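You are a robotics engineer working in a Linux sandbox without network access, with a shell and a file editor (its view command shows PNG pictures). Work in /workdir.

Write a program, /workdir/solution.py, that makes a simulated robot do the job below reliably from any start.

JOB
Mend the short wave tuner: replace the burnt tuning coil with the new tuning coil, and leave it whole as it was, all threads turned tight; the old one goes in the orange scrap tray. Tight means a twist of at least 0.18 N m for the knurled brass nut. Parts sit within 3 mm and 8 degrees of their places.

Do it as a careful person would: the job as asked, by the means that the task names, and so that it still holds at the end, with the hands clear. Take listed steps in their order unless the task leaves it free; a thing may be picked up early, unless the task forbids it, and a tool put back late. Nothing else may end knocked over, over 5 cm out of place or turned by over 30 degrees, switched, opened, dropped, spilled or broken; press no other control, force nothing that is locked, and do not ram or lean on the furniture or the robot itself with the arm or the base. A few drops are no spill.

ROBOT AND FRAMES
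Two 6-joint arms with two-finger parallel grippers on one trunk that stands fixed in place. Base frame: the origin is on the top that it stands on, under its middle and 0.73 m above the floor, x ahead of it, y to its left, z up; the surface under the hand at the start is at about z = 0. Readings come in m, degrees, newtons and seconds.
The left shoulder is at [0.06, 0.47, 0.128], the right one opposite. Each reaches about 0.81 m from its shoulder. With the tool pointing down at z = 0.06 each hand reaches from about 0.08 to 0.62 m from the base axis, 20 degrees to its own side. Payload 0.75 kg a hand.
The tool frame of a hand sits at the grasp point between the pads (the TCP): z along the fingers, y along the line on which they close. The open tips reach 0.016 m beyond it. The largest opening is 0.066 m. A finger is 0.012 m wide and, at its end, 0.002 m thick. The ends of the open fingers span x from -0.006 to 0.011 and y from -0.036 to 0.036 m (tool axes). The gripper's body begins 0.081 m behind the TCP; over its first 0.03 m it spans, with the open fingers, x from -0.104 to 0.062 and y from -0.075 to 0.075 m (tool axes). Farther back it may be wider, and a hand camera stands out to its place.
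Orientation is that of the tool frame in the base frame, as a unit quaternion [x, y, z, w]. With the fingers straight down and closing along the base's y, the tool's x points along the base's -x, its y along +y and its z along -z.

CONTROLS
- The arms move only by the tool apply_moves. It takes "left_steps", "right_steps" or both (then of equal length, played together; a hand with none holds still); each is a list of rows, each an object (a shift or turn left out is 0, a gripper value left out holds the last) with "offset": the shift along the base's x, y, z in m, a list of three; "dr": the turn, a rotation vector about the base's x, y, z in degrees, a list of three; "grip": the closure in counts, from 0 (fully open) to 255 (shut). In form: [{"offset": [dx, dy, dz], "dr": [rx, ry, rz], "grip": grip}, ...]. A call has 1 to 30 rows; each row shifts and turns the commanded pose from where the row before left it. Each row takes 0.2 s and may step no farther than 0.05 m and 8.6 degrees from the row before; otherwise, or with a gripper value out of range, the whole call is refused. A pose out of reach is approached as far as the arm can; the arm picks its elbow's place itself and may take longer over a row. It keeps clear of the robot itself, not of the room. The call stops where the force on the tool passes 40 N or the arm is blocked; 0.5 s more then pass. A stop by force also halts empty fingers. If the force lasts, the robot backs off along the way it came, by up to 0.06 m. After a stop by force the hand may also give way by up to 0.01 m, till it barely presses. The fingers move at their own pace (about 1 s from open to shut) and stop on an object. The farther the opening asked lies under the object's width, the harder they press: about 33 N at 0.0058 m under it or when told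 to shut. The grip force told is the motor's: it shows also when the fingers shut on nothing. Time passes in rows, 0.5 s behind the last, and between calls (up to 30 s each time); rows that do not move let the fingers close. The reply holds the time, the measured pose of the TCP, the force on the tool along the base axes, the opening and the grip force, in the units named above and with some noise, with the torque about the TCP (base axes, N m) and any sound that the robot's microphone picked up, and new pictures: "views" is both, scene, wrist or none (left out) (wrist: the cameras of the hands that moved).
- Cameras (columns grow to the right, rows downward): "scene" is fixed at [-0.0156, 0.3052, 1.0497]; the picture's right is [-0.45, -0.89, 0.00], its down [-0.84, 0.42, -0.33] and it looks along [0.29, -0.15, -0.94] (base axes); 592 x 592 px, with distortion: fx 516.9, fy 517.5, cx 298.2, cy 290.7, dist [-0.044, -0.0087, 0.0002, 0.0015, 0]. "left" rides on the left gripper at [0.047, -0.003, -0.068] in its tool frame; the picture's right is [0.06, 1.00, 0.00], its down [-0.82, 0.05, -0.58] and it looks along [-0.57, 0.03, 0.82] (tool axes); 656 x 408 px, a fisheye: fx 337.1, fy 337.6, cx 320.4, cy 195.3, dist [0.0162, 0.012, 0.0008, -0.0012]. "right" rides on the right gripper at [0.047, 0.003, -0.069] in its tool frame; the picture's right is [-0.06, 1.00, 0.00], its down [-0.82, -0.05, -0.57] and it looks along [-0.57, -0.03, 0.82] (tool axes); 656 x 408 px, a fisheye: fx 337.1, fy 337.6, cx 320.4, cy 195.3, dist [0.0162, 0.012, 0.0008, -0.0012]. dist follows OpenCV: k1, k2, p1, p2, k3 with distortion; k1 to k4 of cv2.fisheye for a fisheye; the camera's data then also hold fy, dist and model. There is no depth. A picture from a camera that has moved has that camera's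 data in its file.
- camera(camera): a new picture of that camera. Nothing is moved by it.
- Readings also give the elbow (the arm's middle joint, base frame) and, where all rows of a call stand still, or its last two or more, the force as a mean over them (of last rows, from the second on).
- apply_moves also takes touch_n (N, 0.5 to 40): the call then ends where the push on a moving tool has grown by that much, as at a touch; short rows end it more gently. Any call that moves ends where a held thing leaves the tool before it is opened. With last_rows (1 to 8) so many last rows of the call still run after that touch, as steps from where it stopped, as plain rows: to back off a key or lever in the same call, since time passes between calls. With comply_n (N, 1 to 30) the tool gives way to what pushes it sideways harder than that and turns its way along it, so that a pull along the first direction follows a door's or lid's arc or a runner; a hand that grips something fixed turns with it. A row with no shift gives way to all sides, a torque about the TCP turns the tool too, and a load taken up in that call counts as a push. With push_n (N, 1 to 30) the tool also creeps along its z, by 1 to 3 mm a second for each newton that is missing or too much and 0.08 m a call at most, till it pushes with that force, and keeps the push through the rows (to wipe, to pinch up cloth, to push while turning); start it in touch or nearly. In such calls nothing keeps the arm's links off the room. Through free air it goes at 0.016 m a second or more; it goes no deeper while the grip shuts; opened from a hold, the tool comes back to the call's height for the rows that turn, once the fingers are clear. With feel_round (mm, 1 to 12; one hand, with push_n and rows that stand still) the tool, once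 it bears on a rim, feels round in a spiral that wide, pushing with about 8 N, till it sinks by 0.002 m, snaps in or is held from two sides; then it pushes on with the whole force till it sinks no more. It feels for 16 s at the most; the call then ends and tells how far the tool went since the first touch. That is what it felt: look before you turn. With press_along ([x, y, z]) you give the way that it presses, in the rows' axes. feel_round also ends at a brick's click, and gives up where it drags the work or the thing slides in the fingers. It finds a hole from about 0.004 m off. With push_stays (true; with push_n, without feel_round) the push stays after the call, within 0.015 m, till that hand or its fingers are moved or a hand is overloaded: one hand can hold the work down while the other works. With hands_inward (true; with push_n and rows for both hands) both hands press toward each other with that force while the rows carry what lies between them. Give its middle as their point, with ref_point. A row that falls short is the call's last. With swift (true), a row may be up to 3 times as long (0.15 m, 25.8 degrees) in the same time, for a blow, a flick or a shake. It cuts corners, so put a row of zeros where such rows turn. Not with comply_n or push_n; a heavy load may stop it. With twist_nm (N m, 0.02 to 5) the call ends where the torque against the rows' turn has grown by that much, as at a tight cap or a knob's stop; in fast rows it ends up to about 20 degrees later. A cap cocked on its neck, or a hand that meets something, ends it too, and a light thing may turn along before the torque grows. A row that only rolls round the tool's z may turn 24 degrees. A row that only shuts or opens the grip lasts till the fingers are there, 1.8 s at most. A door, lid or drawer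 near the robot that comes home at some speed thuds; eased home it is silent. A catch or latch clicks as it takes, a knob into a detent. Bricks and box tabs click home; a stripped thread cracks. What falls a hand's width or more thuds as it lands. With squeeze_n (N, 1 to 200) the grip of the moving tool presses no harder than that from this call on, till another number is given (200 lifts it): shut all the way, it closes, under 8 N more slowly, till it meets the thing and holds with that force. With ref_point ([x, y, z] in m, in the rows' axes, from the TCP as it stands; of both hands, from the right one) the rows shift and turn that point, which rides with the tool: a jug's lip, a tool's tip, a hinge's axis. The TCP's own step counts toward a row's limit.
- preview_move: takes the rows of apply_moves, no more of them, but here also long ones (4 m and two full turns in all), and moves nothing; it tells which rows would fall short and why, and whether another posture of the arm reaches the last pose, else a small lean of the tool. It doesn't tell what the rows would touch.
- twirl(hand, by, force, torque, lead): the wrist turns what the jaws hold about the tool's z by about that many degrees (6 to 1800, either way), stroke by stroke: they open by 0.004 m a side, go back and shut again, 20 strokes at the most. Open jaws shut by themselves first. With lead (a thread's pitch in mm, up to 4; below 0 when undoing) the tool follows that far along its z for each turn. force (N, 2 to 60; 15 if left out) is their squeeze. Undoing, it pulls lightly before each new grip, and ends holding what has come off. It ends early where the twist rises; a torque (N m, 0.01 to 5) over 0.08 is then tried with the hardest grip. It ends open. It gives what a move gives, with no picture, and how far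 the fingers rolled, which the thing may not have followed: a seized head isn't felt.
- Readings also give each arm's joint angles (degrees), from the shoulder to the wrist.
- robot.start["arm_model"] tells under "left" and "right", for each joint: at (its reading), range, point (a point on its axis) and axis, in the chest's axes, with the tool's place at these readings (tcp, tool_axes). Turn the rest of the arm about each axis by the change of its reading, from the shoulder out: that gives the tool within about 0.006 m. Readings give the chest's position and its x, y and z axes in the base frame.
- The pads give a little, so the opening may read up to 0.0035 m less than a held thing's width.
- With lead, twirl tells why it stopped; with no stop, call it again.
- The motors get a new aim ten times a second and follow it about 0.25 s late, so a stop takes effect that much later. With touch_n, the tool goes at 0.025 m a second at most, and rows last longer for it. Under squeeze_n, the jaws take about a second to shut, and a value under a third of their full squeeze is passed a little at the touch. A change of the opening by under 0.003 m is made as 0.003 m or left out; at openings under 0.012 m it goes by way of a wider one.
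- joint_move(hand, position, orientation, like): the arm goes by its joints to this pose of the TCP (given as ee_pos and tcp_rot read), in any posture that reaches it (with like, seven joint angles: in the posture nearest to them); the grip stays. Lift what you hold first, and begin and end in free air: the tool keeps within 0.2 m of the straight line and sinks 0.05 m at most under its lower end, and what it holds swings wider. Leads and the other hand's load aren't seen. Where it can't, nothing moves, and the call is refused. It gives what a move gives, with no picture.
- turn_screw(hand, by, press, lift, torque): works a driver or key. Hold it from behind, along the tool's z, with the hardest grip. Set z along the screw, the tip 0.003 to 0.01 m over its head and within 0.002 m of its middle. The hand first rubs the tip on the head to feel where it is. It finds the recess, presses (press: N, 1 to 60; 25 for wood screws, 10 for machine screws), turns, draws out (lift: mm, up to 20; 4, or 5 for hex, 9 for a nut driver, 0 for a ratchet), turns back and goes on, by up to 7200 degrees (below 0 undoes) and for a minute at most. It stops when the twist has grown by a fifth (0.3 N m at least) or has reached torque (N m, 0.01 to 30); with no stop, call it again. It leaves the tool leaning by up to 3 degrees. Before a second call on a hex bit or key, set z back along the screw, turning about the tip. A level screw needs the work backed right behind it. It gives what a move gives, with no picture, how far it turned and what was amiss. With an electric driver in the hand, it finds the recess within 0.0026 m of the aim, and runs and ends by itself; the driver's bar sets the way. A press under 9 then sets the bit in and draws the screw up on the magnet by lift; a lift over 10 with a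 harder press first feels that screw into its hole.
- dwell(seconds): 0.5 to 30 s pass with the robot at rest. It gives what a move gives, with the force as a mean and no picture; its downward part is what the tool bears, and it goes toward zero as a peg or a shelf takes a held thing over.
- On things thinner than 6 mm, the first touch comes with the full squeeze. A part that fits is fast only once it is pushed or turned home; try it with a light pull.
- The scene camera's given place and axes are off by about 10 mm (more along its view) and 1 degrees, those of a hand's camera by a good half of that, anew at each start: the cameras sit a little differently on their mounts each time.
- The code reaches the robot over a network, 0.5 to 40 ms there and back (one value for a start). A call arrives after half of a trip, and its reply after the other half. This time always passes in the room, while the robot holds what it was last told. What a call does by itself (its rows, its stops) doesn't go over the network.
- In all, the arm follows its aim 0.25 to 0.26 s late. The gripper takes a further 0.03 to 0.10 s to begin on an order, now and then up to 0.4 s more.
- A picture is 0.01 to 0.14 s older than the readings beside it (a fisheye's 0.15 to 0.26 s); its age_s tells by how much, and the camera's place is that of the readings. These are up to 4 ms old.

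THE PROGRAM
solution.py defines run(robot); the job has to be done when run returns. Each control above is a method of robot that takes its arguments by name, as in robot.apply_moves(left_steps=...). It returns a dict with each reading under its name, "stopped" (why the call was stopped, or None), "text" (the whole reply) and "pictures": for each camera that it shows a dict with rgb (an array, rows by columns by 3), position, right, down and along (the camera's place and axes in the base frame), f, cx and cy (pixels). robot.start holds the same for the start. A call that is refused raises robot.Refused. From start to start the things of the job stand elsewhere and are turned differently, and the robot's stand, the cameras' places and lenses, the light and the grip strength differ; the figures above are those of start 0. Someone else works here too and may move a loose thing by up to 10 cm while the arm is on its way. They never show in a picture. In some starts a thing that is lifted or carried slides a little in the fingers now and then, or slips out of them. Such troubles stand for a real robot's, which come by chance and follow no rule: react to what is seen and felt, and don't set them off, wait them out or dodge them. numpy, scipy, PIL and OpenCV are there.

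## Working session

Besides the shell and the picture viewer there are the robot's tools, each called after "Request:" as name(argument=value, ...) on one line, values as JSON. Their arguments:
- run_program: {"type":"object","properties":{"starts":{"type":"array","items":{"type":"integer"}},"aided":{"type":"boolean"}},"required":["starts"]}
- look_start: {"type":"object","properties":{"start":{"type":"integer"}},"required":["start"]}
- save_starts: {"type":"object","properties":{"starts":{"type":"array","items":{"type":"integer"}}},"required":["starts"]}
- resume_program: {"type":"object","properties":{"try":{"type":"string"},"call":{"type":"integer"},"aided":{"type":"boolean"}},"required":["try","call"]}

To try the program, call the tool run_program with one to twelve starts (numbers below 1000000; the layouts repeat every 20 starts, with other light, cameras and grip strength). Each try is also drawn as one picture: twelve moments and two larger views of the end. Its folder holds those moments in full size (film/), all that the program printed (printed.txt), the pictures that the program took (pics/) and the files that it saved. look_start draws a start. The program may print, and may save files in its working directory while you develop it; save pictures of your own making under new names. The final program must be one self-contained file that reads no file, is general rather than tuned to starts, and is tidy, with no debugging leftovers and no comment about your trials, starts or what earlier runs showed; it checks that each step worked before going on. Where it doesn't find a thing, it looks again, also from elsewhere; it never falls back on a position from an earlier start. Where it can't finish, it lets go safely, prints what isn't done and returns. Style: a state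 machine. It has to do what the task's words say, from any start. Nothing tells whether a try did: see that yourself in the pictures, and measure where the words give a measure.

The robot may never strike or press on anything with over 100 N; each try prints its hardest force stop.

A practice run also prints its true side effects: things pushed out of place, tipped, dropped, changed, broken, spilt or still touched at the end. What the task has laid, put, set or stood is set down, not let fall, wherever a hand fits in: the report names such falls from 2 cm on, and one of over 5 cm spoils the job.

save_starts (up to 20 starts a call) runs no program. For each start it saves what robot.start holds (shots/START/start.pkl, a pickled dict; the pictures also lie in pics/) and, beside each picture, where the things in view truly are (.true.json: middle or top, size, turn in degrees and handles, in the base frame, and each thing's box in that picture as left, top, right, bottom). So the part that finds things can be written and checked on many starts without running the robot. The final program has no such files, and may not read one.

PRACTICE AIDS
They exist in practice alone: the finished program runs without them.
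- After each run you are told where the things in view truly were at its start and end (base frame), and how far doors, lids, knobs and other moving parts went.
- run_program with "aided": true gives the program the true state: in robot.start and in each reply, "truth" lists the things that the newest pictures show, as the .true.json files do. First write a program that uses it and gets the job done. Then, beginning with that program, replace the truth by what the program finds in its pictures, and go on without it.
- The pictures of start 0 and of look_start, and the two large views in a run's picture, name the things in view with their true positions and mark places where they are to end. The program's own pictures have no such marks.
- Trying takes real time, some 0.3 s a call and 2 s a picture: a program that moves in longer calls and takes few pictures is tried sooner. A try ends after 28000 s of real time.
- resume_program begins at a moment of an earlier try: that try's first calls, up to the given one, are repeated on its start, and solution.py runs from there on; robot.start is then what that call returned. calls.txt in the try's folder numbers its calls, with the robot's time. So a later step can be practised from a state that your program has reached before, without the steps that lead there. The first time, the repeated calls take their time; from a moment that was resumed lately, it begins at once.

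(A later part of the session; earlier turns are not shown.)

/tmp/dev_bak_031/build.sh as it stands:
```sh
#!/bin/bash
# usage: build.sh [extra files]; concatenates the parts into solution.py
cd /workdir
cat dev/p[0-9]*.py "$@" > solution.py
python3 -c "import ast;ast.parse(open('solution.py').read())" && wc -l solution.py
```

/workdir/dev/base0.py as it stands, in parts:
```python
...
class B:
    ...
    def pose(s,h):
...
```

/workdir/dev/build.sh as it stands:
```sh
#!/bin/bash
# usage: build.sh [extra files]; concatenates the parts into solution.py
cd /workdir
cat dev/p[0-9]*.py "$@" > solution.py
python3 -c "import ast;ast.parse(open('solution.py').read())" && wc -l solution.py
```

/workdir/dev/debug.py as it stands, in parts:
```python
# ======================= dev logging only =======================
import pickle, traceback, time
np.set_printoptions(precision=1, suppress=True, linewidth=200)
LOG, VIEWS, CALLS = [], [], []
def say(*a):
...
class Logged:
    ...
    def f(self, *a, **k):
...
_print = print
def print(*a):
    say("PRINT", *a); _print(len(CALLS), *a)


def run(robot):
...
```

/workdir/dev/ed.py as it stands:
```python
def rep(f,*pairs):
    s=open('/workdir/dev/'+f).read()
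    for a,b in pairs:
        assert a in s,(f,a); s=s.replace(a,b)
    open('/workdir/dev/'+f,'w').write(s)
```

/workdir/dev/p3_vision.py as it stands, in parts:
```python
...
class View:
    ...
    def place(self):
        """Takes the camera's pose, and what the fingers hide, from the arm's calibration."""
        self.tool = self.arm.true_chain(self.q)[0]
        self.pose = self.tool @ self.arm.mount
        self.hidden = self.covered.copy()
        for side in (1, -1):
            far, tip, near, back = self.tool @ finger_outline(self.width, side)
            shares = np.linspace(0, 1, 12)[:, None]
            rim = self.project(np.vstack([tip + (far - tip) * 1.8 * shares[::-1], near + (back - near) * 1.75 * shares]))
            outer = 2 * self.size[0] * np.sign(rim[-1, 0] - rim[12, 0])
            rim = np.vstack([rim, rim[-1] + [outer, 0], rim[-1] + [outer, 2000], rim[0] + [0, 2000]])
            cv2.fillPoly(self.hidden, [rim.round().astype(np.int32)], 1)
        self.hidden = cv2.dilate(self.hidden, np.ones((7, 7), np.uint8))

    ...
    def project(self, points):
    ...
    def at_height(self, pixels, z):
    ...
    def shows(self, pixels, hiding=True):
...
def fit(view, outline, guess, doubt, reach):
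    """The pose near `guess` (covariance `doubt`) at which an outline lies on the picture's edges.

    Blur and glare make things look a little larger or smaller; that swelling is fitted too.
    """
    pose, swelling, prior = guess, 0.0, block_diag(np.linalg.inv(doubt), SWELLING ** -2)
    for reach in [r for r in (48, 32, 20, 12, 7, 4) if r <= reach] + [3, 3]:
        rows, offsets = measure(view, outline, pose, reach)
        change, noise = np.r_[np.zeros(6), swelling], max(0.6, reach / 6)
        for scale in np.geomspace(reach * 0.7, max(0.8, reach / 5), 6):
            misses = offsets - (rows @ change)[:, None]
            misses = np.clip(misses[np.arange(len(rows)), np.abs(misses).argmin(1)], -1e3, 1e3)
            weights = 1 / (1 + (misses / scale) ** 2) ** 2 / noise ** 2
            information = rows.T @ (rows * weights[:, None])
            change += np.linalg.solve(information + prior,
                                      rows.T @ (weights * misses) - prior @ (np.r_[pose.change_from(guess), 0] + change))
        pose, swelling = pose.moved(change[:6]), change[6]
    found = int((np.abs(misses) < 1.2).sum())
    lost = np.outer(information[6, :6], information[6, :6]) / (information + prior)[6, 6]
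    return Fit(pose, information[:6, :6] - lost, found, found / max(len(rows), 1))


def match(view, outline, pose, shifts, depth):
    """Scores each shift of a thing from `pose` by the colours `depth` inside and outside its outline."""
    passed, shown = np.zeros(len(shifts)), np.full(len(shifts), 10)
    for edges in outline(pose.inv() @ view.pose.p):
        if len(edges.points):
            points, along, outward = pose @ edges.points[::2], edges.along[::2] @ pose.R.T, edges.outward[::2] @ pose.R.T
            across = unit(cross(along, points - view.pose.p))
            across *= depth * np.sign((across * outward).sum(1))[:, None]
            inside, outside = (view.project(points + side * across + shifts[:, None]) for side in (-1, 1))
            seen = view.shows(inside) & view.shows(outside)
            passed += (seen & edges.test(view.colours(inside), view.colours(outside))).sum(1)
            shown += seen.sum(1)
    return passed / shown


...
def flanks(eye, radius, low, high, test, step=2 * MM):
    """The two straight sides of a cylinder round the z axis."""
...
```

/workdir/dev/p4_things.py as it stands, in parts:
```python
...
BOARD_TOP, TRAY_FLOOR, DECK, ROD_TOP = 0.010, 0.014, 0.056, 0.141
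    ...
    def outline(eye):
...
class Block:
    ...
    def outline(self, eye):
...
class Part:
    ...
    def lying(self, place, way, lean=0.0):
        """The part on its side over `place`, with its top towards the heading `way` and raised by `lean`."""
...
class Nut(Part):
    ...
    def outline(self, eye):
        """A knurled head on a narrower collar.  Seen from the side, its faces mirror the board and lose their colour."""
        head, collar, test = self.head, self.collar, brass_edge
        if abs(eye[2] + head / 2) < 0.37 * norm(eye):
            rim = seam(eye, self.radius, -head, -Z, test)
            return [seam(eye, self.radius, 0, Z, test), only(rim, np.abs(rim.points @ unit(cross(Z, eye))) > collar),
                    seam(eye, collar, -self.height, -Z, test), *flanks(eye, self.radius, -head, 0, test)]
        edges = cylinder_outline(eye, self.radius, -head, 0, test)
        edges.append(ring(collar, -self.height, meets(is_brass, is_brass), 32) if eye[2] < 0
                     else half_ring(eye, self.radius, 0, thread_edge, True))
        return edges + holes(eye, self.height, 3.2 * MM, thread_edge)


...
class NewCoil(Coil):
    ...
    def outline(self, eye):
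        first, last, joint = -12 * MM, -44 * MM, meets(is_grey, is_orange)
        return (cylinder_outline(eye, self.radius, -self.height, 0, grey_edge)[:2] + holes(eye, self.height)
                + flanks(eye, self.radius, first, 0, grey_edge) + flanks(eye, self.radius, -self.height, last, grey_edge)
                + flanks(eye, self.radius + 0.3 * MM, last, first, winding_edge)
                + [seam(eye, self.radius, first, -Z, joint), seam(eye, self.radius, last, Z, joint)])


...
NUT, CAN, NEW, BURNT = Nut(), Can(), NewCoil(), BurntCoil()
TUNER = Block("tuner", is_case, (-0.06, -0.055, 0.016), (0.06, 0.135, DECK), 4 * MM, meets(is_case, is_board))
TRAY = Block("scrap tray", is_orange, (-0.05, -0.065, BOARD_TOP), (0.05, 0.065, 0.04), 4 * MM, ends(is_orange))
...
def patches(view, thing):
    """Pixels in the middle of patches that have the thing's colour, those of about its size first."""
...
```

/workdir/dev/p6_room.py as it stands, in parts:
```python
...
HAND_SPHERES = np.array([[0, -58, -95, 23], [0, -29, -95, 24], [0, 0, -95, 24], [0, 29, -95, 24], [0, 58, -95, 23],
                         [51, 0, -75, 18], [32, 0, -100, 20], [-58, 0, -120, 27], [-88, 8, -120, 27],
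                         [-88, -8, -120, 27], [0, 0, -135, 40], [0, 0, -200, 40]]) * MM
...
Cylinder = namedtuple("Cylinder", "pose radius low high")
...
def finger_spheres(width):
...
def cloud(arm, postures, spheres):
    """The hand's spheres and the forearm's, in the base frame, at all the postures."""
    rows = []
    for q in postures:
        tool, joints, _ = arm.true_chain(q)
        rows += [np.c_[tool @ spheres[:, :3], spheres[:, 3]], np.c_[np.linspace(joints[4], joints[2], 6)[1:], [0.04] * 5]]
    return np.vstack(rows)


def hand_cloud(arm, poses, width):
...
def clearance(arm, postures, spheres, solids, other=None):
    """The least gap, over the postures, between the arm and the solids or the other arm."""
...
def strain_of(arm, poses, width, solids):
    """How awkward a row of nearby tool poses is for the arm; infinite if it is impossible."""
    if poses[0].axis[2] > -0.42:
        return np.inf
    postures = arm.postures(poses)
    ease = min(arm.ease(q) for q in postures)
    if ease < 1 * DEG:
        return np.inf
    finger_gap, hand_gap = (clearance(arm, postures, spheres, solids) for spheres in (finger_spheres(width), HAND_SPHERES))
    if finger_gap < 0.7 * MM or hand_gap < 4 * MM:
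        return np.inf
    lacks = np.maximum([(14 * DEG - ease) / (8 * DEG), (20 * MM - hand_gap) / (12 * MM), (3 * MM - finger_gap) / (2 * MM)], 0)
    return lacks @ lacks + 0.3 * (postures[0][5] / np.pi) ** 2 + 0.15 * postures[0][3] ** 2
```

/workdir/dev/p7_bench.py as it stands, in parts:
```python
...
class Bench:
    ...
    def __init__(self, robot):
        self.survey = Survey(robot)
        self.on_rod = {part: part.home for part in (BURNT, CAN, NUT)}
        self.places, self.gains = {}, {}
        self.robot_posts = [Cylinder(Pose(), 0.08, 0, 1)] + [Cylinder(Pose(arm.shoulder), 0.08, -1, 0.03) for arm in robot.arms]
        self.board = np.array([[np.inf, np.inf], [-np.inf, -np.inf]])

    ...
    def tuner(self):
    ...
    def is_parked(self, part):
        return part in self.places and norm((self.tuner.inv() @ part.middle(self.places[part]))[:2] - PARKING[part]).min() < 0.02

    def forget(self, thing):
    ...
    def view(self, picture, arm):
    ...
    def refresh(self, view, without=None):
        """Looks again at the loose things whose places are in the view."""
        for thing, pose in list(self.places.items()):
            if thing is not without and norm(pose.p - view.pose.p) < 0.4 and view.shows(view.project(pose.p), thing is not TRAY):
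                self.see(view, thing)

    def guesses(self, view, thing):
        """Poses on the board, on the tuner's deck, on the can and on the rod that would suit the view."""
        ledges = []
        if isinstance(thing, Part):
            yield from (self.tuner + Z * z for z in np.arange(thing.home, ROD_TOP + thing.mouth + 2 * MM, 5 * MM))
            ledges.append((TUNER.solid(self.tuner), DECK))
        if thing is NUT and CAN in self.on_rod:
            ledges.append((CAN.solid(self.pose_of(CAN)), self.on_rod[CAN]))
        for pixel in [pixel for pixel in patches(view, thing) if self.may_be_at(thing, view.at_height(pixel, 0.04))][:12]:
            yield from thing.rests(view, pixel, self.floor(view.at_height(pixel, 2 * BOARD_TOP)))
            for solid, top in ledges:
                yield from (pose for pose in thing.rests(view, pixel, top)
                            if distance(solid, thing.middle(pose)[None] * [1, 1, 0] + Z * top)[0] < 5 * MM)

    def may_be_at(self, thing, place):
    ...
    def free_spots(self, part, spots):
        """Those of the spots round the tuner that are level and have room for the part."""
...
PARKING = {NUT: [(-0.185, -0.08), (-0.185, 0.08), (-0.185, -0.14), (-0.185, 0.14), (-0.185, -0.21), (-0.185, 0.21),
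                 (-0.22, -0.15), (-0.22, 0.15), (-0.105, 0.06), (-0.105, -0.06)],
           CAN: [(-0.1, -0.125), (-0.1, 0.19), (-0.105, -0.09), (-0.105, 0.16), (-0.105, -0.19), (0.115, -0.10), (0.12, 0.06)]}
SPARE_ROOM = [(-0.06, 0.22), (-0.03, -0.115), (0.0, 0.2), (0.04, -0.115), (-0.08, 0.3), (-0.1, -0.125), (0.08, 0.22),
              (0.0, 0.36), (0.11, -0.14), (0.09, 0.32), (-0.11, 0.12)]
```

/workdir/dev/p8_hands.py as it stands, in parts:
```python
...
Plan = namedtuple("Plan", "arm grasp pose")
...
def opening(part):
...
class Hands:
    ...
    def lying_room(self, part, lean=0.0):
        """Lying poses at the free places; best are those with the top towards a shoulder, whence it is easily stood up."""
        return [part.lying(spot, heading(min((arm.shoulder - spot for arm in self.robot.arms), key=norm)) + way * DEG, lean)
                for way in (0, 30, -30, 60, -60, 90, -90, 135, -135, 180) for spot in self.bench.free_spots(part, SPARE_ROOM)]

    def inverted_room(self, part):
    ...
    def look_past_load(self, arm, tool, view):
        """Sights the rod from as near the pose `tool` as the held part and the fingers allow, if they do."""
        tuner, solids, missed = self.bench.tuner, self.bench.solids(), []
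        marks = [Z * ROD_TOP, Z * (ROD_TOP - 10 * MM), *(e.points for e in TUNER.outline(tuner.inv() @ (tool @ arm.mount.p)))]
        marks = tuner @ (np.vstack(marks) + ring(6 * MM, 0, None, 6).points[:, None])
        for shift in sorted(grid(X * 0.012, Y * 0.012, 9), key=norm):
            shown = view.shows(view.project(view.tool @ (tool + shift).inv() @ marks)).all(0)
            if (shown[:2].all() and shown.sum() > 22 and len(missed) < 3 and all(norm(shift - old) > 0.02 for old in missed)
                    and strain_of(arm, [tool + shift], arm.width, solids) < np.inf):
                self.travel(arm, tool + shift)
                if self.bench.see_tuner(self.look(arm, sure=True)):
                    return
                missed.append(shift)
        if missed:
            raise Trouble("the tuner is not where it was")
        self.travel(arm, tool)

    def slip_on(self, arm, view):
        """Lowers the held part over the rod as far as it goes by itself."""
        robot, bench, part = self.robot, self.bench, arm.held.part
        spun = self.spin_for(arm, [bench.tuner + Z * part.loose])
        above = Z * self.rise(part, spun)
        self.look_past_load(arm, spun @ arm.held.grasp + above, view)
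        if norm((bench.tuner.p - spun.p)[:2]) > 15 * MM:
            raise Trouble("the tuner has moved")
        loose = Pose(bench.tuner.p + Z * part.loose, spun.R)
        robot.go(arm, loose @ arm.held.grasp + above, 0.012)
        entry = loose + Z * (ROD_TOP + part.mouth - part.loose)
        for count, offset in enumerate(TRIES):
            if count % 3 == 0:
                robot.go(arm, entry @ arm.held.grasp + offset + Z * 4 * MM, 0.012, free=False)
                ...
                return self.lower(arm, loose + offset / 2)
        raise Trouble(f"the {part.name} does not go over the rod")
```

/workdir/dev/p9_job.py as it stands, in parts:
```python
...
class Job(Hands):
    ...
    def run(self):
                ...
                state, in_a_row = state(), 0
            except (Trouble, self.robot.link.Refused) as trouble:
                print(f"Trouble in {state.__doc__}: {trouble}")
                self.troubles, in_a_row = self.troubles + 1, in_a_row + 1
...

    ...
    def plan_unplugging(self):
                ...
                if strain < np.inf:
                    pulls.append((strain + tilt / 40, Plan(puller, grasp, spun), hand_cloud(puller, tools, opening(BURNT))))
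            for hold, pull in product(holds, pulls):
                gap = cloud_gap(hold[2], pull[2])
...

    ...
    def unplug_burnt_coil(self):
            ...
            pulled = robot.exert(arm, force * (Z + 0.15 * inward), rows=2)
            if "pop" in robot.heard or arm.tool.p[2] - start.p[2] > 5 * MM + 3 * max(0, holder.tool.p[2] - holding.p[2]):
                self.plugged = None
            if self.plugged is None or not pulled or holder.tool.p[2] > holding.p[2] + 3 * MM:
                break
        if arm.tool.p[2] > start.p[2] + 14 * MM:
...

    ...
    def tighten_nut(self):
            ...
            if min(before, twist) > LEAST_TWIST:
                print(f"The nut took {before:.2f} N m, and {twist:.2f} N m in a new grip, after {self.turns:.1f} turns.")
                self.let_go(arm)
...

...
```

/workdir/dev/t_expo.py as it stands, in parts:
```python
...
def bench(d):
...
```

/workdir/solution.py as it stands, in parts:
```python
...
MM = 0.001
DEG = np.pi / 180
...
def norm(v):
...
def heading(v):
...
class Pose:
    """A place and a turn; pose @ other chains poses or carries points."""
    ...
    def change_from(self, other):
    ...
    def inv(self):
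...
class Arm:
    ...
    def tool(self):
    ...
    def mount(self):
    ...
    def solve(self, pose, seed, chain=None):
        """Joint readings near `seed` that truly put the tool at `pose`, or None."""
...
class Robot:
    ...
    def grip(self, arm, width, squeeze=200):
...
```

```bash
cd /workdir/dev; export PYTHONPATH=.:$PYTHONPATH; cp -r /workdir/dev /tmp/dev_bak_035; python3 - <<'E'
from ed import rep
rep('p3_vision.py',
("""            rim = self.project(np.vstack([tip + (far - tip) * 1.8 * shares[::-1], near + (back - near) * 1.75 * shares]))
""","""            far_edge, near_edge = tip + (far - tip) * 1.8 * shares[::-1], near + (back - near) * 1.75 * shares
            rim = self.project(np.vstack([far_edge, near_edge]))
"""),
("""            change += np.linalg.solve(information + prior,
                                      rows.T @ (weights * misses) - prior @ (np.r_[pose.change_from(guess), 0] + change))
""","""            from_guess = np.r_[pose.change_from(guess), 0] + change
            change += np.linalg.solve(information + prior, rows.T @ (weights * misses) - prior @ from_guess)
"""),
("""            points, along, outward = pose @ edges.points[::2], edges.along[::2] @ pose.R.T, edges.outward[::2] @ pose.R.T
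""","""            points = pose @ edges.points[::2]
            along, outward = edges.along[::2] @ pose.R.T, edges.outward[::2] @ pose.R.T
"""))
rep('p4_things.py',
('''"""A knurled head on a narrower collar.  Seen from the side, its faces mirror the board and lose their colour."""''',
 '''"""A knurled head on a narrower collar.  From the side, its faces mirror the board and lose their colour."""'''),
("""                + flanks(eye, self.radius, first, 0, grey_edge) + flanks(eye, self.radius, -self.height, last, grey_edge)
""","""                + flanks(eye, self.radius, first, 0, grey_edge)
                + flanks(eye, self.radius, -self.height, last, grey_edge)
"""))
rep('p6_room.py',
("""        rows += [np.c_[tool @ spheres[:, :3], spheres[:, 3]], np.c_[np.linspace(joints[4], joints[2], 6)[1:], [0.04] * 5]]
""","""        forearm = np.linspace(joints[4], joints[2], 6)[1:]
        rows += [np.c_[tool @ spheres[:, :3], spheres[:, 3]], np.c_[forearm, [0.04] * 5]]
"""),
("""    finger_gap, hand_gap = (clearance(arm, postures, spheres, solids) for spheres in (finger_spheres(width), HAND_SPHERES))
""","""    finger_gap = clearance(arm, postures, finger_spheres(width), solids)
    hand_gap = clearance(arm, postures, HAND_SPHERES, solids)
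"""),
("""    lacks = np.maximum([(14 * DEG - ease) / (8 * DEG), (20 * MM - hand_gap) / (12 * MM), (3 * MM - finger_gap) / (2 * MM)], 0)
""","""    lacks = np.maximum([(14 - ease / DEG) / 8, (20 - hand_gap / MM) / 12, (3 - finger_gap / MM) / 2], 0)
"""))
rep('p7_bench.py',
("""        self.robot_posts = [Cylinder(Pose(), 0.08, 0, 1)] + [Cylinder(Pose(arm.shoulder), 0.08, -1, 0.03) for arm in robot.arms]
""","""        self.robot_posts = [Cylinder(Pose(arm.shoulder), 0.08, -1, 0.03) for arm in robot.arms]
        self.robot_posts.append(Cylinder(Pose(), 0.08, 0, 1))
"""),
("""        return part in self.places and norm((self.tuner.inv() @ part.middle(self.places[part]))[:2] - PARKING[part]).min() < 0.02
""","""        if part not in self.places:
            return False
        middle = self.tuner.inv() @ part.middle(self.places[part])
        return norm(middle[:2] - PARKING[part]).min() < 0.02
"""),
("""            if thing is not without and norm(pose.p - view.pose.p) < 0.4 and view.shows(view.project(pose.p), thing is not TRAY):
""","""            in_view = view.shows(view.project(pose.p), hiding=thing is not TRAY)
            if thing is not without and in_view and norm(pose.p - view.pose.p) < 0.4:
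"""),
("""        for pixel in [pixel for pixel in patches(view, thing) if self.may_be_at(thing, view.at_height(pixel, 0.04))][:12]:
""","""        pixels = [pixel for pixel in patches(view, thing) if self.may_be_at(thing, view.at_height(pixel, 0.04))]
        for pixel in pixels[:12]:
"""),
("""(-0.105, 0.16), (-0.105, -0.19), (0.115, -0.10), (0.12, 0.06)]}""","""(-0.105, 0.16), (-0.105, -0.19), (0.115, -0.10),
                 (0.12, 0.06)]}"""))
rep('p8_hands.py',
('''        """Lying poses at the free places; best are those with the top towards a shoulder, whence it is easily stood up."""
        return [part.lying(spot, heading(min((arm.shoulder - spot for arm in self.robot.arms), key=norm)) + way * DEG, lean)
                for way in (0, 30, -30, 60, -60, 90, -90, 135, -135, 180) for spot in self.bench.free_spots(part, SPARE_ROOM)]
''','''        """Lying poses at the free places, first with the top towards a shoulder, whence it is easily stood up."""
        spots = self.bench.free_spots(part, SPARE_ROOM)
        homewards = [heading(min((arm.shoulder - spot for arm in self.robot.arms), key=norm)) for spot in spots]
        return [part.lying(spot, home + way * DEG, lean)
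                for way in (0, 30, -30, 60, -60, 90, -90, 135, -135, 180) for spot, home in zip(spots, homewards)]
'''),
("""        marks = [Z * ROD_TOP, Z * (ROD_TOP - 10 * MM), *(e.points for e in TUNER.outline(tuner.inv() @ (tool @ arm.mount.p)))]
""","""        case = TUNER.outline(tuner.inv() @ (tool @ arm.mount.p))
        marks = [Z * ROD_TOP, Z * (ROD_TOP - 10 * MM), *(edges.points for edges in case)]
"""),
("""            if (shown[:2].all() and shown.sum() > 22 and len(missed) < 3 and all(norm(shift - old) > 0.02 for old in missed)
                    and strain_of(arm, [tool + shift], arm.width, solids) < np.inf):
""","""            promising = shown[:2].all() and shown.sum() > 22 and all(norm(shift - old) > 0.02 for old in missed)
            if promising and len(missed) < 3 and strain_of(arm, [tool + shift], arm.width, solids) < np.inf:
"""),
("""does not go over the rod")
""","""does not go over the rod")

"""))
rep('p9_job.py',
("""                    pulls.append((strain + tilt / 40, Plan(puller, grasp, spun), hand_cloud(puller, tools, opening(BURNT))))
""","""                    swept = hand_cloud(puller, tools, opening(BURNT))
                    pulls.append((strain + tilt / 40, Plan(puller, grasp, spun), swept))
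"""),
("""            if "pop" in robot.heard or arm.tool.p[2] - start.p[2] > 5 * MM + 3 * max(0, holder.tool.p[2] - holding.p[2]):
                self.plugged = None
            if self.plugged is None or not pulled or holder.tool.p[2] > holding.p[2] + 3 * MM:
""","""            tuner_rise = max(0, holder.tool.p[2] - holding.p[2])
            if "pop" in robot.heard or arm.tool.p[2] - start.p[2] > 5 * MM + 3 * tuner_rise:
                self.plugged = None
            if self.plugged is None or not pulled or tuner_rise > 3 * MM:
"""),
("""print(f"The nut took {before:.2f} N m, and {twist:.2f} N m in a new grip, after {self.turns:.1f} turns.")""",
 """print(f"After {self.turns:.1f} turns the nut took {before:.2f} N m, and {twist:.2f} in a new grip.")"""),
("            except (Trouble, self.robot.link.Refused) as trouble:\n                print(f\"Trouble in {state","            except Exception as trouble:\n                print(f\"Trouble in {state"),
("                except (Trouble, self.robot.link.Refused) as trouble:\n                    print(f\"Trouble in leaving","                except Exception as trouble:\n                    print(f\"Trouble in leaving"))
E
for f in p[0-9]*.py; do awk -v f=$f 'length>120{print f": "$0}' $f; done; grep -n "Refused" p*.py debug.py; grep -n "took" t_*.py; ./build.sh; grep -n -B3 "^# -----" ../solution.py | tail -8 | cut -c1-60
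```

```text
debug.py:19:        self.link, self.start, self.Refused = link, link.start, link.Refused
t_tight.py:4:    ends=[i for i,l in enumerate(L) if 'The nut took' in l]
t_tight.py:15:    print(f.split('/')[-2],L[e].split('took')[1],'H',' '.join(H[-4:]),'end',last,'\n    max',mx[2:],'\n   ',' '.join(seq[-11:]))
2220 solution.py
1499-
1500-
1501:# -----------------------------------------------------
--
1861-        raise Trouble(f"the {part.name} does not go ove
1862-
1863-
1864:# -----------------------------------------------------
```

```bash
cd /workdir/dev; export PYTHONPATH=.:$PYTHONPATH; python3 - <<'E'
from ed import rep
rep('debug.py',("import pickle, traceback, time","import pickle, traceback, time, sys"),
('''    say("PRINT", *a); _print(len(CALLS), *a)''','''    say("PRINT", *a); _print(len(CALLS), *a)
    if sys.exc_info()[0] is Trouble: say("   at", " > ".join(f.name for f in traceback.extract_tb(sys.exc_info()[2]) if f.name != "f"))
    elif sys.exc_info()[0]: _print("UNEXPECTED", traceback.format_exc()[-900:])'''))
E
sed -i 's/The nut took/the nut took/' t_tight.py; ./build.sh dev/debug.py; python3 t_plan.py 3 2>&1 | cut -c1-200
```

```text
2332 solution.py
3 y-0.04 nut r t0 s0.0/0.0 [ 161.84 -118.66   13.  ] | can r t0 s0.3/0.0 [-0.1  -0.12]
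   can [ 247.59 -162.2    10.  ]: up>rod r0 | inv>lie r-125 | 0>rod r-55 | 90>rod l-55 | 180>rod r35 | 270>rod r-55 |  t5
   can [235.97 -67.39  10.  ]: up>rod r0 | inv>lie r140 | 0>rod r62 | 90>rod l-62 | 180>rod r-55 | 270>rod r-55 |  t10
   nut [ 161.84 -118.66    0.  ]: up>rod r0 | inv>lie r140 | 0>rod r-55 | 90>rod l-55 | 180>rod r-62 | 270>rod r-62 |  t20
   nut [235.46 -37.39  10.  ]: up>rod r0 | inv>lie r140 | 0>lie l-90 | 90>rod r62 | 180>rod r-62 | 270>rod r-62 |  t33
   nut [445.43 -33.81  10.  ]: up>rod r0 | inv>NONE | 0>NONE | 90>NONE | 180>NONE | 270>NONE |  t44
   nut [304.77   3.79  56.  ]: up>rod r0 | inv>lie r125 | 0>lie l108 | 90>rod l62 | 180>rod r-55 | 270>lie l108 |  t57
```

Request:
run_program(starts=[200,201,202,203,204,205,206,207,208,209], aided=true)

```text
start 200: the program ran to its end; ended at 943 s after 802 calls; force stops 0; side effects: none; picture: runs/036_start200/film.png
truly, at the start (base frame, m): screening can middle [0.345, 0.06, 0.092], turned -90.0 degrees; new tuning coil middle [0.284, 0.272, 0.026], turned -174.0 degrees; knurled brass nut middle [0.345, 0.06, 0.134], turned -90.0 degrees; orange scrap tray top [0.345, -0.18, 0.014], turned -90.0 degrees; tuner case middle [0.345, 0.1, 0.076], turned -90.0 degrees; tuner repair board middle [0.365, 0.1, 0.01], turned -90.0 degrees; orange scrap tray middle [0.345, -0.18, 0.025], turned -90.0 degrees; tuner leaflet middle [0.645, 0.328, 0.133], turned -90.0 degrees; blue antistatic t-shirt middle [0.635, -0.018, 0.049], its own corners (two of the hem, then the upper outer ends) [[0.543, -0.026, 0.01], [0.645, 0.002, 0.007], [0.554, -0.146, 0.017], [0.567, 0.042, 0.006]], the middle of its top edge [0.743, -0.049, 0.01], 12% lying open; washing basket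 middle [0.643, -0.04, 0.06], turned -90.0 degrees; yellow measuring lead middle [0.462, -0.372, 0.002]
truly, at the end (base frame, m): screening can middle [0.345, 0.059, 0.092], turned -90.0 degrees; knurled brass nut middle [0.344, 0.059, 0.134], turned -104.0 degrees; burnt tuning coil middle [0.342, -0.182, 0.03], turned 179.0 degrees; orange scrap tray top [0.345, -0.181, 0.014], turned -90.0 degrees; blue measuring lead middle [0.461, -0.425, 0.002]; yellow measuring lead middle [0.462, -0.372, 0.002]; orange scrap tray middle [0.345, -0.181, 0.025], turned -90.0 degrees; black measuring lead middle [0.461, 0.572, 0.002]; tuner case middle [0.345, 0.099, 0.076], turned -90.0 degrees; red measuring lead middle [0.461, 0.625, 0.002]; blue test plug middle [0.592, -0.411, 0.007], turned -90.0 degrees; yellow test plug middle [0.592, -0.386, 0.007], turned -90.0 degrees; blue test plug middle [0.592, -0.439, 0.007], turned -90.0 degrees; yellow test plug middle [0.592, -0.358, 0.007], turned -90.0 degrees; tuner repair board middle [0.365, 0.1, 0.01], turned -90.0 degrees; tuner leaflet middle [0.645, 0.328, 0.133], turned -90.0 degrees
794 After 6.2 turns the nut took 0.32 N m, and 0.37 in a new grip.
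802 The tuner is mended.

start 201: the program ran to its end; ended at 946 s after 831 calls; force stops 0; side effects: none; picture: runs/036_start201/film.png
truly, at the start (base frame, m): screening can middle [0.345, 0.06, 0.092], turned -90.0 degrees; new tuning coil middle [0.339, 0.415, 0.026], turned -175.0 degrees; knurled brass nut middle [0.345, 0.06, 0.134], turned -90.0 degrees; orange scrap tray top [0.345, -0.18, 0.014], turned -90.0 degrees; tuner case middle [0.345, 0.1, 0.076], turned -90.0 degrees; orange scrap tray middle [0.345, -0.18, 0.025], turned -90.0 degrees; tuner repair board middle [0.365, 0.1, 0.01], turned -90.0 degrees; tuner leaflet middle [0.645, 0.328, 0.133], turned -90.0 degrees; blue antistatic t-shirt middle [0.635, -0.018, 0.049], its own corners (two of the hem, then the upper outer ends) [[0.543, -0.026, 0.01], [0.645, 0.002, 0.007], [0.554, -0.146, 0.017], [0.567, 0.042, 0.006]], the middle of its top edge [0.743, -0.049, 0.01], 12% lying open; black measuring lead middle [0.461, 0.572, 0.002]; washing basket middle [0.643, -0.04, 0.06], turned -90.0 degrees
truly, at the end (base frame, m): screening can middle [0.343, 0.059, 0.092], turned -91.0 degrees; knurled brass nut middle [0.344, 0.06, 0.134], turned -114.0 degrees; burnt tuning coil middle [0.341, -0.18, 0.03], turned 0.0 degrees; orange scrap tray top [0.345, -0.18, 0.014], turned -90.0 degrees; blue measuring lead middle [0.461, -0.425, 0.002]; yellow measuring lead middle [0.462, -0.372, 0.002]; orange scrap tray middle [0.345, -0.18, 0.025], turned -90.0 degrees; black measuring lead middle [0.461, 0.572, 0.002]; tuner case middle [0.344, 0.1, 0.076], turned -90.0 degrees; red measuring lead middle [0.461, 0.625, 0.002]; tuner repair board middle [0.365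, 0.1, 0.01], turned -90.0 degrees; blue test plug middle [0.592, -0.411, 0.007], turned -90.0 degrees; yellow test plug middle [0.592, -0.386, 0.007], turned -90.0 degrees; blue test plug middle [0.592, -0.439, 0.007], turned -90.0 degrees; yellow test plug middle [0.592, -0.358, 0.007], turned -90.0 degrees; tuner leaflet middle [0.645, 0.328, 0.133], turned -90.0 degrees
823 After 6.1 turns the nut took 0.33 N m, and 0.39 in a new grip.
831 The tuner is mended.

start 202: the program ran to its end; ended at 941 s after 823 calls; force stops 0; side effects: none; picture: runs/036_start202/film.png
truly, at the start (base frame, m): screening can middle [0.345, -0.04, 0.092], turned -90.0 degrees; new tuning coil middle [0.265, 0.208, 0.026], turned 176.0 degrees; knurled brass nut middle [0.345, -0.04, 0.134], turned -90.0 degrees; orange scrap tray top [0.345, -0.28, 0.014], turned -90.0 degrees; tuner case middle [0.345, 0.0, 0.076], turned -90.0 degrees; orange scrap tray middle [0.345, -0.28, 0.025], turned -90.0 degrees; tuner repair board middle [0.365, 0.0, 0.01], turned -90.0 degrees; tuner leaflet middle [0.645, 0.228, 0.133], turned -90.0 degrees; blue antistatic t-shirt middle [0.635, -0.118, 0.049], its own corners (two of the hem, then the upper outer ends) [[0.543, -0.126, 0.01], [0.645, -0.098, 0.007], [0.554, -0.246, 0.017], [0.567, -0.058, 0.006]], the middle of its top edge [0.743, -0.149, 0.01], 12% lying open; washing basket middle [0.643, -0.14, 0.06], turned -90.0 degrees; yellow measuring lead middle [0.462, -0.472, 0.002]
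truly, at the end (base frame, m): screening can middle [0.342, -0.044, 0.092], turned -91.0 degrees; new tuning coil middle [0.342, -0.044, 0.088], turned 89.0 degrees; knurled brass nut middle [0.342, -0.044, 0.134], turned -158.0 degrees; burnt tuning coil middle [0.346, -0.281, 0.03], turned 180.0 degrees; orange scrap tray top [0.344, -0.281, 0.014], turned -90.0 degrees; orange scrap tray middle [0.344, -0.281, 0.025], turned -90.0 degrees; black measuring lead middle [0.461, 0.472, 0.002]; yellow measuring lead middle [0.462, -0.472, 0.002]; red measuring lead middle [0.461, 0.525, 0.002]; blue measuring lead middle [0.461, -0.525, 0.002]; yellow test plug middle [0.592, -0.458, 0.007], turned -90.0 degrees; black test plug middle [0.592, 0.458, 0.007], turned -90.0 degrees; yellow test plug middle [0.592, -0.486, 0.007], turned -90.0 degrees; black test plug middle [0.592, 0.486, 0.007], turned -90.0 degrees; blue test plug middle [0.592, -0.511, 0.007], turned -90.0 degrees; red test plug middle [0.592, 0.511, 0.007], turned -90.0 degrees
815 After 6.2 turns the nut took 0.29 N m, and 0.32 in a new grip.
823 The tuner is mended.

start 203: the program ran to its end; ended at 1029 s after 894 calls; force stops 0; side effects: none; picture: runs/036_start203/film.png
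truly, at the start (base frame, m): screening can middle [0.345, -0.04, 0.092], turned -90.0 degrees; new tuning coil middle [0.256, 0.197, 0.026], turned -177.0 degrees; knurled brass nut middle [0.345, -0.04, 0.134], turned -90.0 degrees; orange scrap tray top [0.345, -0.28, 0.014], turned -90.0 degrees; tuner case middle [0.345, 0.0, 0.076], turned -90.0 degrees; tuner repair board middle [0.365, 0.0, 0.01], turned -90.0 degrees; orange scrap tray middle [0.345, -0.28, 0.025], turned -90.0 degrees; tuner leaflet middle [0.645, 0.228, 0.133], turned -90.0 degrees; blue antistatic t-shirt middle [0.635, -0.118, 0.049], its own corners (two of the hem, then the upper outer ends) [[0.543, -0.126, 0.01], [0.645, -0.098, 0.007], [0.554, -0.246, 0.017], [0.567, -0.058, 0.006]], the middle of its top edge [0.743, -0.149, 0.01], 12% lying open; washing basket middle [0.643, -0.14, 0.06], turned -90.0 degrees
truly, at the end (base frame, m): screening can middle [0.345, -0.04, 0.092], turned -92.0 degrees; new tuning coil middle [0.345, -0.04, 0.088], turned 89.0 degrees; knurled brass nut middle [0.345, -0.04, 0.134], turned -122.0 degrees; burnt tuning coil middle [0.337, -0.281, 0.03], turned 0.0 degrees; orange scrap tray top [0.345, -0.28, 0.014], turned -90.0 degrees; orange scrap tray middle [0.345, -0.28, 0.025], turned -90.0 degrees; black measuring lead middle [0.461, 0.472, 0.002]; yellow measuring lead middle [0.462, -0.472, 0.002]; red measuring lead middle [0.461, 0.525, 0.002]; blue measuring lead middle [0.461, -0.525, 0.002]; black test plug middle [0.592, 0.458, 0.007], turned -90.0 degrees; yellow test plug middle [0.592, -0.458, 0.007], turned -90.0 degrees; black test plug middle [0.592, 0.486, 0.007], turned -90.0 degrees; yellow test plug middle [0.592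, -0.486, 0.007], turned -90.0 degrees; red test plug middle [0.592, 0.511, 0.007], turned -90.0 degrees; blue test plug middle [0.592, -0.511, 0.007], turned -90.0 degrees
268 Trouble in putting the new coil on the rod: the new coil is not where it was
886 After 6.1 turns the nut took 0.33 N m, and 0.31 in a new grip.
894 The tuner is mended.

start 204: the program ran to its end; ended at 926 s after 797 calls; force stops 0; side effects: none; picture: runs/036_start204/film.png
truly, at the start (base frame, m): screening can middle [0.345, 0.06, 0.092], turned -90.0 degrees; new tuning coil middle [0.27, 0.275, 0.026], turned 177.0 degrees; knurled brass nut middle [0.345, 0.06, 0.134], turned -90.0 degrees; orange scrap tray top [0.345, -0.18, 0.014], turned -90.0 degrees; tuner case middle [0.345, 0.1, 0.076], turned -90.0 degrees; orange scrap tray middle [0.345, -0.18, 0.025], turned -90.0 degrees; tuner repair board middle [0.365, 0.1, 0.01], turned -90.0 degrees; blue antistatic t-shirt middle [0.635, -0.018, 0.049], its own corners (two of the hem, then the upper outer ends) [[0.543, -0.026, 0.01], [0.645, 0.002, 0.007], [0.554, -0.146, 0.017], [0.567, 0.042, 0.006]], the middle of its top edge [0.743, -0.049, 0.01], 12% lying open; washing basket middle [0.643, -0.04, 0.06], turned -90.0 degrees; tuner leaflet middle [0.645, 0.328, 0.133], turned -90.0 degrees
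truly, at the end (base frame, m): screening can middle [0.344, 0.06, 0.092], turned -90.0 degrees; knurled brass nut middle [0.344, 0.061, 0.134], turned -51.0 degrees; burnt tuning coil middle [0.343, -0.18, 0.03], turned 1.0 degrees; orange scrap tray top [0.344, -0.18, 0.014], turned -90.0 degrees; blue measuring lead middle [0.461, -0.425, 0.002]; yellow measuring lead middle [0.462, -0.372, 0.002]; orange scrap tray middle [0.344, -0.18, 0.025], turned -90.0 degrees; black measuring lead middle [0.461, 0.572, 0.002]; tuner case middle [0.344, 0.101, 0.076], turned -90.0 degrees; red measuring lead middle [0.461, 0.625, 0.002]; tuner repair board middle [0.365, 0.1, 0.01], turned -90.0 degrees; blue test plug middle [0.592, -0.411, 0.007], turned -90.0 degrees; yellow test plug middle [0.592, -0.386, 0.007], turned -90.0 degrees; blue test plug middle [0.592, -0.439, 0.007], turned -90.0 degrees; yellow test plug middle [0.592, -0.358, 0.007], turned -90.0 degrees; tuner leaflet middle [0.645, 0.328, 0.133], turned -90.0 degrees
789 After 6.0 turns the nut took 0.30 N m, and 0.32 in a new grip.
797 The tuner is mended.

start 205: the program ran to its end; ended at 965 s after 828 calls; force stops 0; side effects: none; picture: runs/036_start205/film.png
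truly, at the start (base frame, m): screening can middle [0.345, -0.09, 0.092], turned -90.0 degrees; new tuning coil middle [0.346, 0.277, 0.026], turned -175.0 degrees; knurled brass nut middle [0.345, -0.09, 0.134], turned -90.0 degrees; orange scrap tray top [0.345, -0.33, 0.014], turned -90.0 degrees; tuner case middle [0.345, -0.05, 0.076], turned -90.0 degrees; tuner repair board middle [0.365, -0.05, 0.01], turned -90.0 degrees; orange scrap tray middle [0.345, -0.33, 0.025], turned -90.0 degrees; blue antistatic t-shirt middle [0.635, -0.168, 0.049], its own corners (two of the hem, then the upper outer ends) [[0.543, -0.176, 0.01], [0.645, -0.148, 0.007], [0.554, -0.296, 0.017], [0.567, -0.108, 0.006]], the middle of its top edge [0.743, -0.199, 0.01], 12% lying open; washing basket middle [0.643, -0.19, 0.06], turned -90.0 degrees; tuner leaflet middle [0.645, 0.178, 0.133], turned -90.0 degrees
truly, at the end (base frame, m): screening can middle [0.345, -0.091, 0.092], turned -94.0 degrees; new tuning coil middle [0.344, -0.091, 0.088], turned 90.0 degrees; knurled brass nut middle [0.344, -0.091, 0.134], turned -109.0 degrees; burnt tuning coil middle [0.349, -0.332, 0.03], turned -2.0 degrees; orange scrap tray top [0.345, -0.331, 0.014], turned -90.0 degrees; orange scrap tray middle [0.345, -0.331, 0.025], turned -90.0 degrees; black measuring lead middle [0.461, 0.422, 0.002]; red measuring lead middle [0.461, 0.475, 0.002]; yellow measuring lead middle [0.462, -0.522, 0.002]; blue measuring lead middle [0.461, -0.575, 0.002]; black test plug middle [0.592, 0.408, 0.007], turned -90.0 degrees; black test plug middle [0.592, 0.436, 0.007], turned -90.0 degrees; red test plug middle [0.592, 0.461, 0.007], turned -90.0 degrees; red test plug middle [0.592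, 0.489, 0.007], turned -90.0 degrees; yellow test plug middle [0.592, -0.508, 0.007], turned -90.0 degrees; yellow test plug middle [0.592, -0.536, 0.007], turned -90.0 degrees
820 After 6.1 turns the nut took 0.28 N m, and 0.33 in a new grip.
828 The tuner is mended.

start 206: the program ran to its end; ended at 918 s after 778 calls; force stops 0; side effects: none; picture: runs/036_start206/film.png
truly, at the start (base frame, m): screening can middle [0.345, -0.04, 0.092], turned -90.0 degrees; new tuning coil middle [0.384, 0.223, 0.026], turned 7.0 degrees; knurled brass nut middle [0.345, -0.04, 0.134], turned -90.0 degrees; orange scrap tray top [0.345, -0.28, 0.014], turned -90.0 degrees; tuner case middle [0.345, 0.0, 0.076], turned -90.0 degrees; orange scrap tray middle [0.345, -0.28, 0.025], turned -90.0 degrees; tuner repair board middle [0.365, 0.0, 0.01], turned -90.0 degrees; blue antistatic t-shirt middle [0.635, -0.118, 0.049], its own corners (two of the hem, then the upper outer ends) [[0.543, -0.126, 0.01], [0.645, -0.098, 0.007], [0.554, -0.246, 0.017], [0.567, -0.058, 0.006]], the middle of its top edge [0.743, -0.149, 0.01], 12% lying open; washing basket middle [0.643, -0.14, 0.06], turned -90.0 degrees; yellow measuring lead middle [0.462, -0.472, 0.002]; tuner leaflet middle [0.645, 0.228, 0.133], turned -90.0 degrees
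truly, at the end (base frame, m): screening can middle [0.344, -0.041, 0.092], turned -91.0 degrees; new tuning coil middle [0.344, -0.042, 0.088], turned 91.0 degrees; knurled brass nut middle [0.344, -0.042, 0.134], turned -121.0 degrees; burnt tuning coil middle [0.343, -0.28, 0.03], turned 179.0 degrees; orange scrap tray top [0.344, -0.281, 0.014], turned -90.0 degrees; orange scrap tray middle [0.344, -0.281, 0.025], turned -90.0 degrees; black measuring lead middle [0.461, 0.472, 0.002]; yellow measuring lead middle [0.462, -0.472, 0.002]; red measuring lead middle [0.461, 0.525, 0.002]; blue measuring lead middle [0.461, -0.525, 0.002]; black test plug middle [0.592, 0.458, 0.007], turned -90.0 degrees; yellow test plug middle [0.592, -0.458, 0.007], turned -90.0 degrees; black test plug middle [0.592, 0.486, 0.007], turned -90.0 degrees; yellow test plug middle [0.592, -0.486, 0.007], turned -90.0 degrees; red test plug middle [0.592, 0.511, 0.007], turned -90.0 degrees; blue test plug middle [0.592, -0.511, 0.007], turned -90.0 degrees
770 After 6.0 turns the nut took 0.31 N m, and 0.32 in a new grip.
778 The tuner is mended.

start 207: the program ran to its end; ended at 1011 s after 865 calls; force stops 0; side effects: none; picture: runs/036_start207/film.png
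truly, at the start (base frame, m): screening can middle [0.345, 0.01, 0.092], turned -90.0 degrees; new tuning coil middle [0.346, 0.378, 0.026], turned 179.0 degrees; knurled brass nut middle [0.345, 0.01, 0.134], turned -90.0 degrees; orange scrap tray top [0.345, -0.23, 0.014], turned -90.0 degrees; tuner case middle [0.345, 0.05, 0.076], turned -90.0 degrees; tuner repair board middle [0.365, 0.05, 0.01], turned -90.0 degrees; orange scrap tray middle [0.345, -0.23, 0.025], turned -90.0 degrees; tuner leaflet middle [0.645, 0.278, 0.133], turned -90.0 degrees; blue antistatic t-shirt middle [0.635, -0.068, 0.049], its own corners (two of the hem, then the upper outer ends) [[0.543, -0.076, 0.01], [0.645, -0.048, 0.007], [0.554, -0.196, 0.017], [0.567, -0.008, 0.006]], the middle of its top edge [0.743, -0.099, 0.01], 12% lying open; washing basket middle [0.643, -0.09, 0.06], turned -90.0 degrees
truly, at the end (base frame, m): screening can middle [0.344, 0.01, 0.092], turned -89.0 degrees; knurled brass nut middle [0.344, 0.01, 0.134], turned -100.0 degrees; burnt tuning coil middle [0.346, -0.229, 0.03], turned 0.0 degrees; orange scrap tray top [0.345, -0.23, 0.014], turned -90.0 degrees; orange scrap tray middle [0.345, -0.23, 0.025], turned -90.0 degrees; yellow measuring lead middle [0.462, -0.422, 0.002]; blue measuring lead middle [0.461, -0.475, 0.002]; black measuring lead middle [0.461, 0.522, 0.002]; red measuring lead middle [0.461, 0.575, 0.002]; yellow test plug middle [0.592, -0.408, 0.007], turned -90.0 degrees; yellow test plug middle [0.592, -0.436, 0.007], turned -90.0 degrees; blue test plug middle [0.592, -0.461, 0.007], turned -90.0 degrees; black test plug middle [0.592, 0.508, 0.007], turned -90.0 degrees; blue test plug middle [0.592,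 -0.489, 0.007], turned -90.0 degrees; tuner case middle [0.344, 0.05, 0.076], turned -90.0 degrees; black test plug middle [0.592, 0.536, 0.007], turned -90.0 degrees
857 After 6.1 turns the nut took 0.32 N m, and 0.31 in a new grip.
865 The tuner is mended.

start 208: the program ran to its end; ended at 947 s after 805 calls; force stops 0; side effects: none; picture: runs/036_start208/film.png
truly, at the start (base frame, m): screening can middle [0.345, 0.06, 0.092], turned -90.0 degrees; new tuning coil middle [0.306, 0.268, 0.026], turned 177.0 degrees; knurled brass nut middle [0.345, 0.06, 0.134], turned -90.0 degrees; orange scrap tray top [0.345, -0.18, 0.014], turned -90.0 degrees; tuner case middle [0.345, 0.1, 0.076], turned -90.0 degrees; orange scrap tray middle [0.345, -0.18, 0.025], turned -90.0 degrees; tuner repair board middle [0.365, 0.1, 0.01], turned -90.0 degrees; tuner leaflet middle [0.645, 0.328, 0.133], turned -90.0 degrees; blue antistatic t-shirt middle [0.635, -0.017, 0.049], its own corners (two of the hem, then the upper outer ends) [[0.543, -0.026, 0.01], [0.645, 0.002, 0.007], [0.554, -0.146, 0.017], [0.567, 0.042, 0.006]], the middle of its top edge [0.743, -0.049, 0.01], 12% lying open; washing basket middle [0.643, -0.04, 0.06], turned -90.0 degrees; black measuring lead middle [0.461, 0.572, 0.002]
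truly, at the end (base frame, m): screening can middle [0.345, 0.059, 0.092], turned -89.0 degrees; knurled brass nut middle [0.345, 0.059, 0.134], turned -105.0 degrees; burnt tuning coil middle [0.346, -0.182, 0.03], turned 0.0 degrees; orange scrap tray top [0.345, -0.18, 0.014], turned -90.0 degrees; blue measuring lead middle [0.461, -0.425, 0.002]; yellow measuring lead middle [0.462, -0.372, 0.002]; orange scrap tray middle [0.345, -0.18, 0.025], turned -90.0 degrees; black measuring lead middle [0.461, 0.572, 0.002]; tuner case middle [0.345, 0.099, 0.076], turned -90.0 degrees; red measuring lead middle [0.461, 0.625, 0.002]; tuner repair board middle [0.365, 0.1, 0.01], turned -90.0 degrees; blue test plug middle [0.592, -0.411, 0.007], turned -90.0 degrees; yellow test plug middle [0.592, -0.386, 0.007], turned -90.0 degrees; blue test plug middle [0.592, -0.439, 0.007], turned -90.0 degrees; yellow test plug middle [0.592, -0.358, 0.007], turned -90.0 degrees; tuner leaflet middle [0.645, 0.328, 0.133], turned -90.0 degrees
797 After 6.2 turns the nut took 0.29 N m, and 0.36 in a new grip.
805 The tuner is mended.

start 209: the program ran to its end; ended at 914 s after 789 calls; force stops 0; side effects: none; picture: runs/036_start209/film.png
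truly, at the start (base frame, m): screening can middle [0.345, -0.04, 0.092], turned -90.0 degrees; new tuning coil middle [0.389, 0.214, 0.026], turned 176.0 degrees; knurled brass nut middle [0.345, -0.04, 0.134], turned -90.0 degrees; orange scrap tray top [0.345, -0.28, 0.014], turned -90.0 degrees; tuner case middle [0.345, 0.0, 0.076], turned -90.0 degrees; tuner repair board middle [0.365, 0.0, 0.01], turned -90.0 degrees; orange scrap tray middle [0.345, -0.28, 0.025], turned -90.0 degrees; tuner leaflet middle [0.645, 0.228, 0.133], turned -90.0 degrees
truly, at the end (base frame, m): screening can middle [0.345, -0.04, 0.092], turned -89.0 degrees; new tuning coil middle [0.345, -0.041, 0.088], turned 90.0 degrees; knurled brass nut middle [0.345, -0.041, 0.134], turned -52.0 degrees; burnt tuning coil middle [0.339, -0.283, 0.03], turned 0.0 degrees; orange scrap tray top [0.345, -0.281, 0.014], turned -90.0 degrees; orange scrap tray middle [0.345, -0.281, 0.025], turned -90.0 degrees; black measuring lead middle [0.461, 0.472, 0.002]; yellow measuring lead middle [0.462, -0.472, 0.002]; red measuring lead middle [0.461, 0.525, 0.002]; blue measuring lead middle [0.461, -0.525, 0.002]; yellow test plug middle [0.592, -0.458, 0.007], turned -90.0 degrees; black test plug middle [0.592, 0.458, 0.007], turned -90.0 degrees; black test plug middle [0.592, 0.486, 0.007], turned -90.0 degrees; yellow test plug middle [0.592, -0.486, 0.007], turned -90.0 degrees; red test plug middle [0.592, 0.511, 0.007], turned -90.0 degrees; blue test plug middle [0.592, -0.511, 0.007], turned -90.0 degrees
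781 After 6.2 turns the nut took 0.31 N m, and 0.35 in a new grip.
789 The tuner is mended.
```

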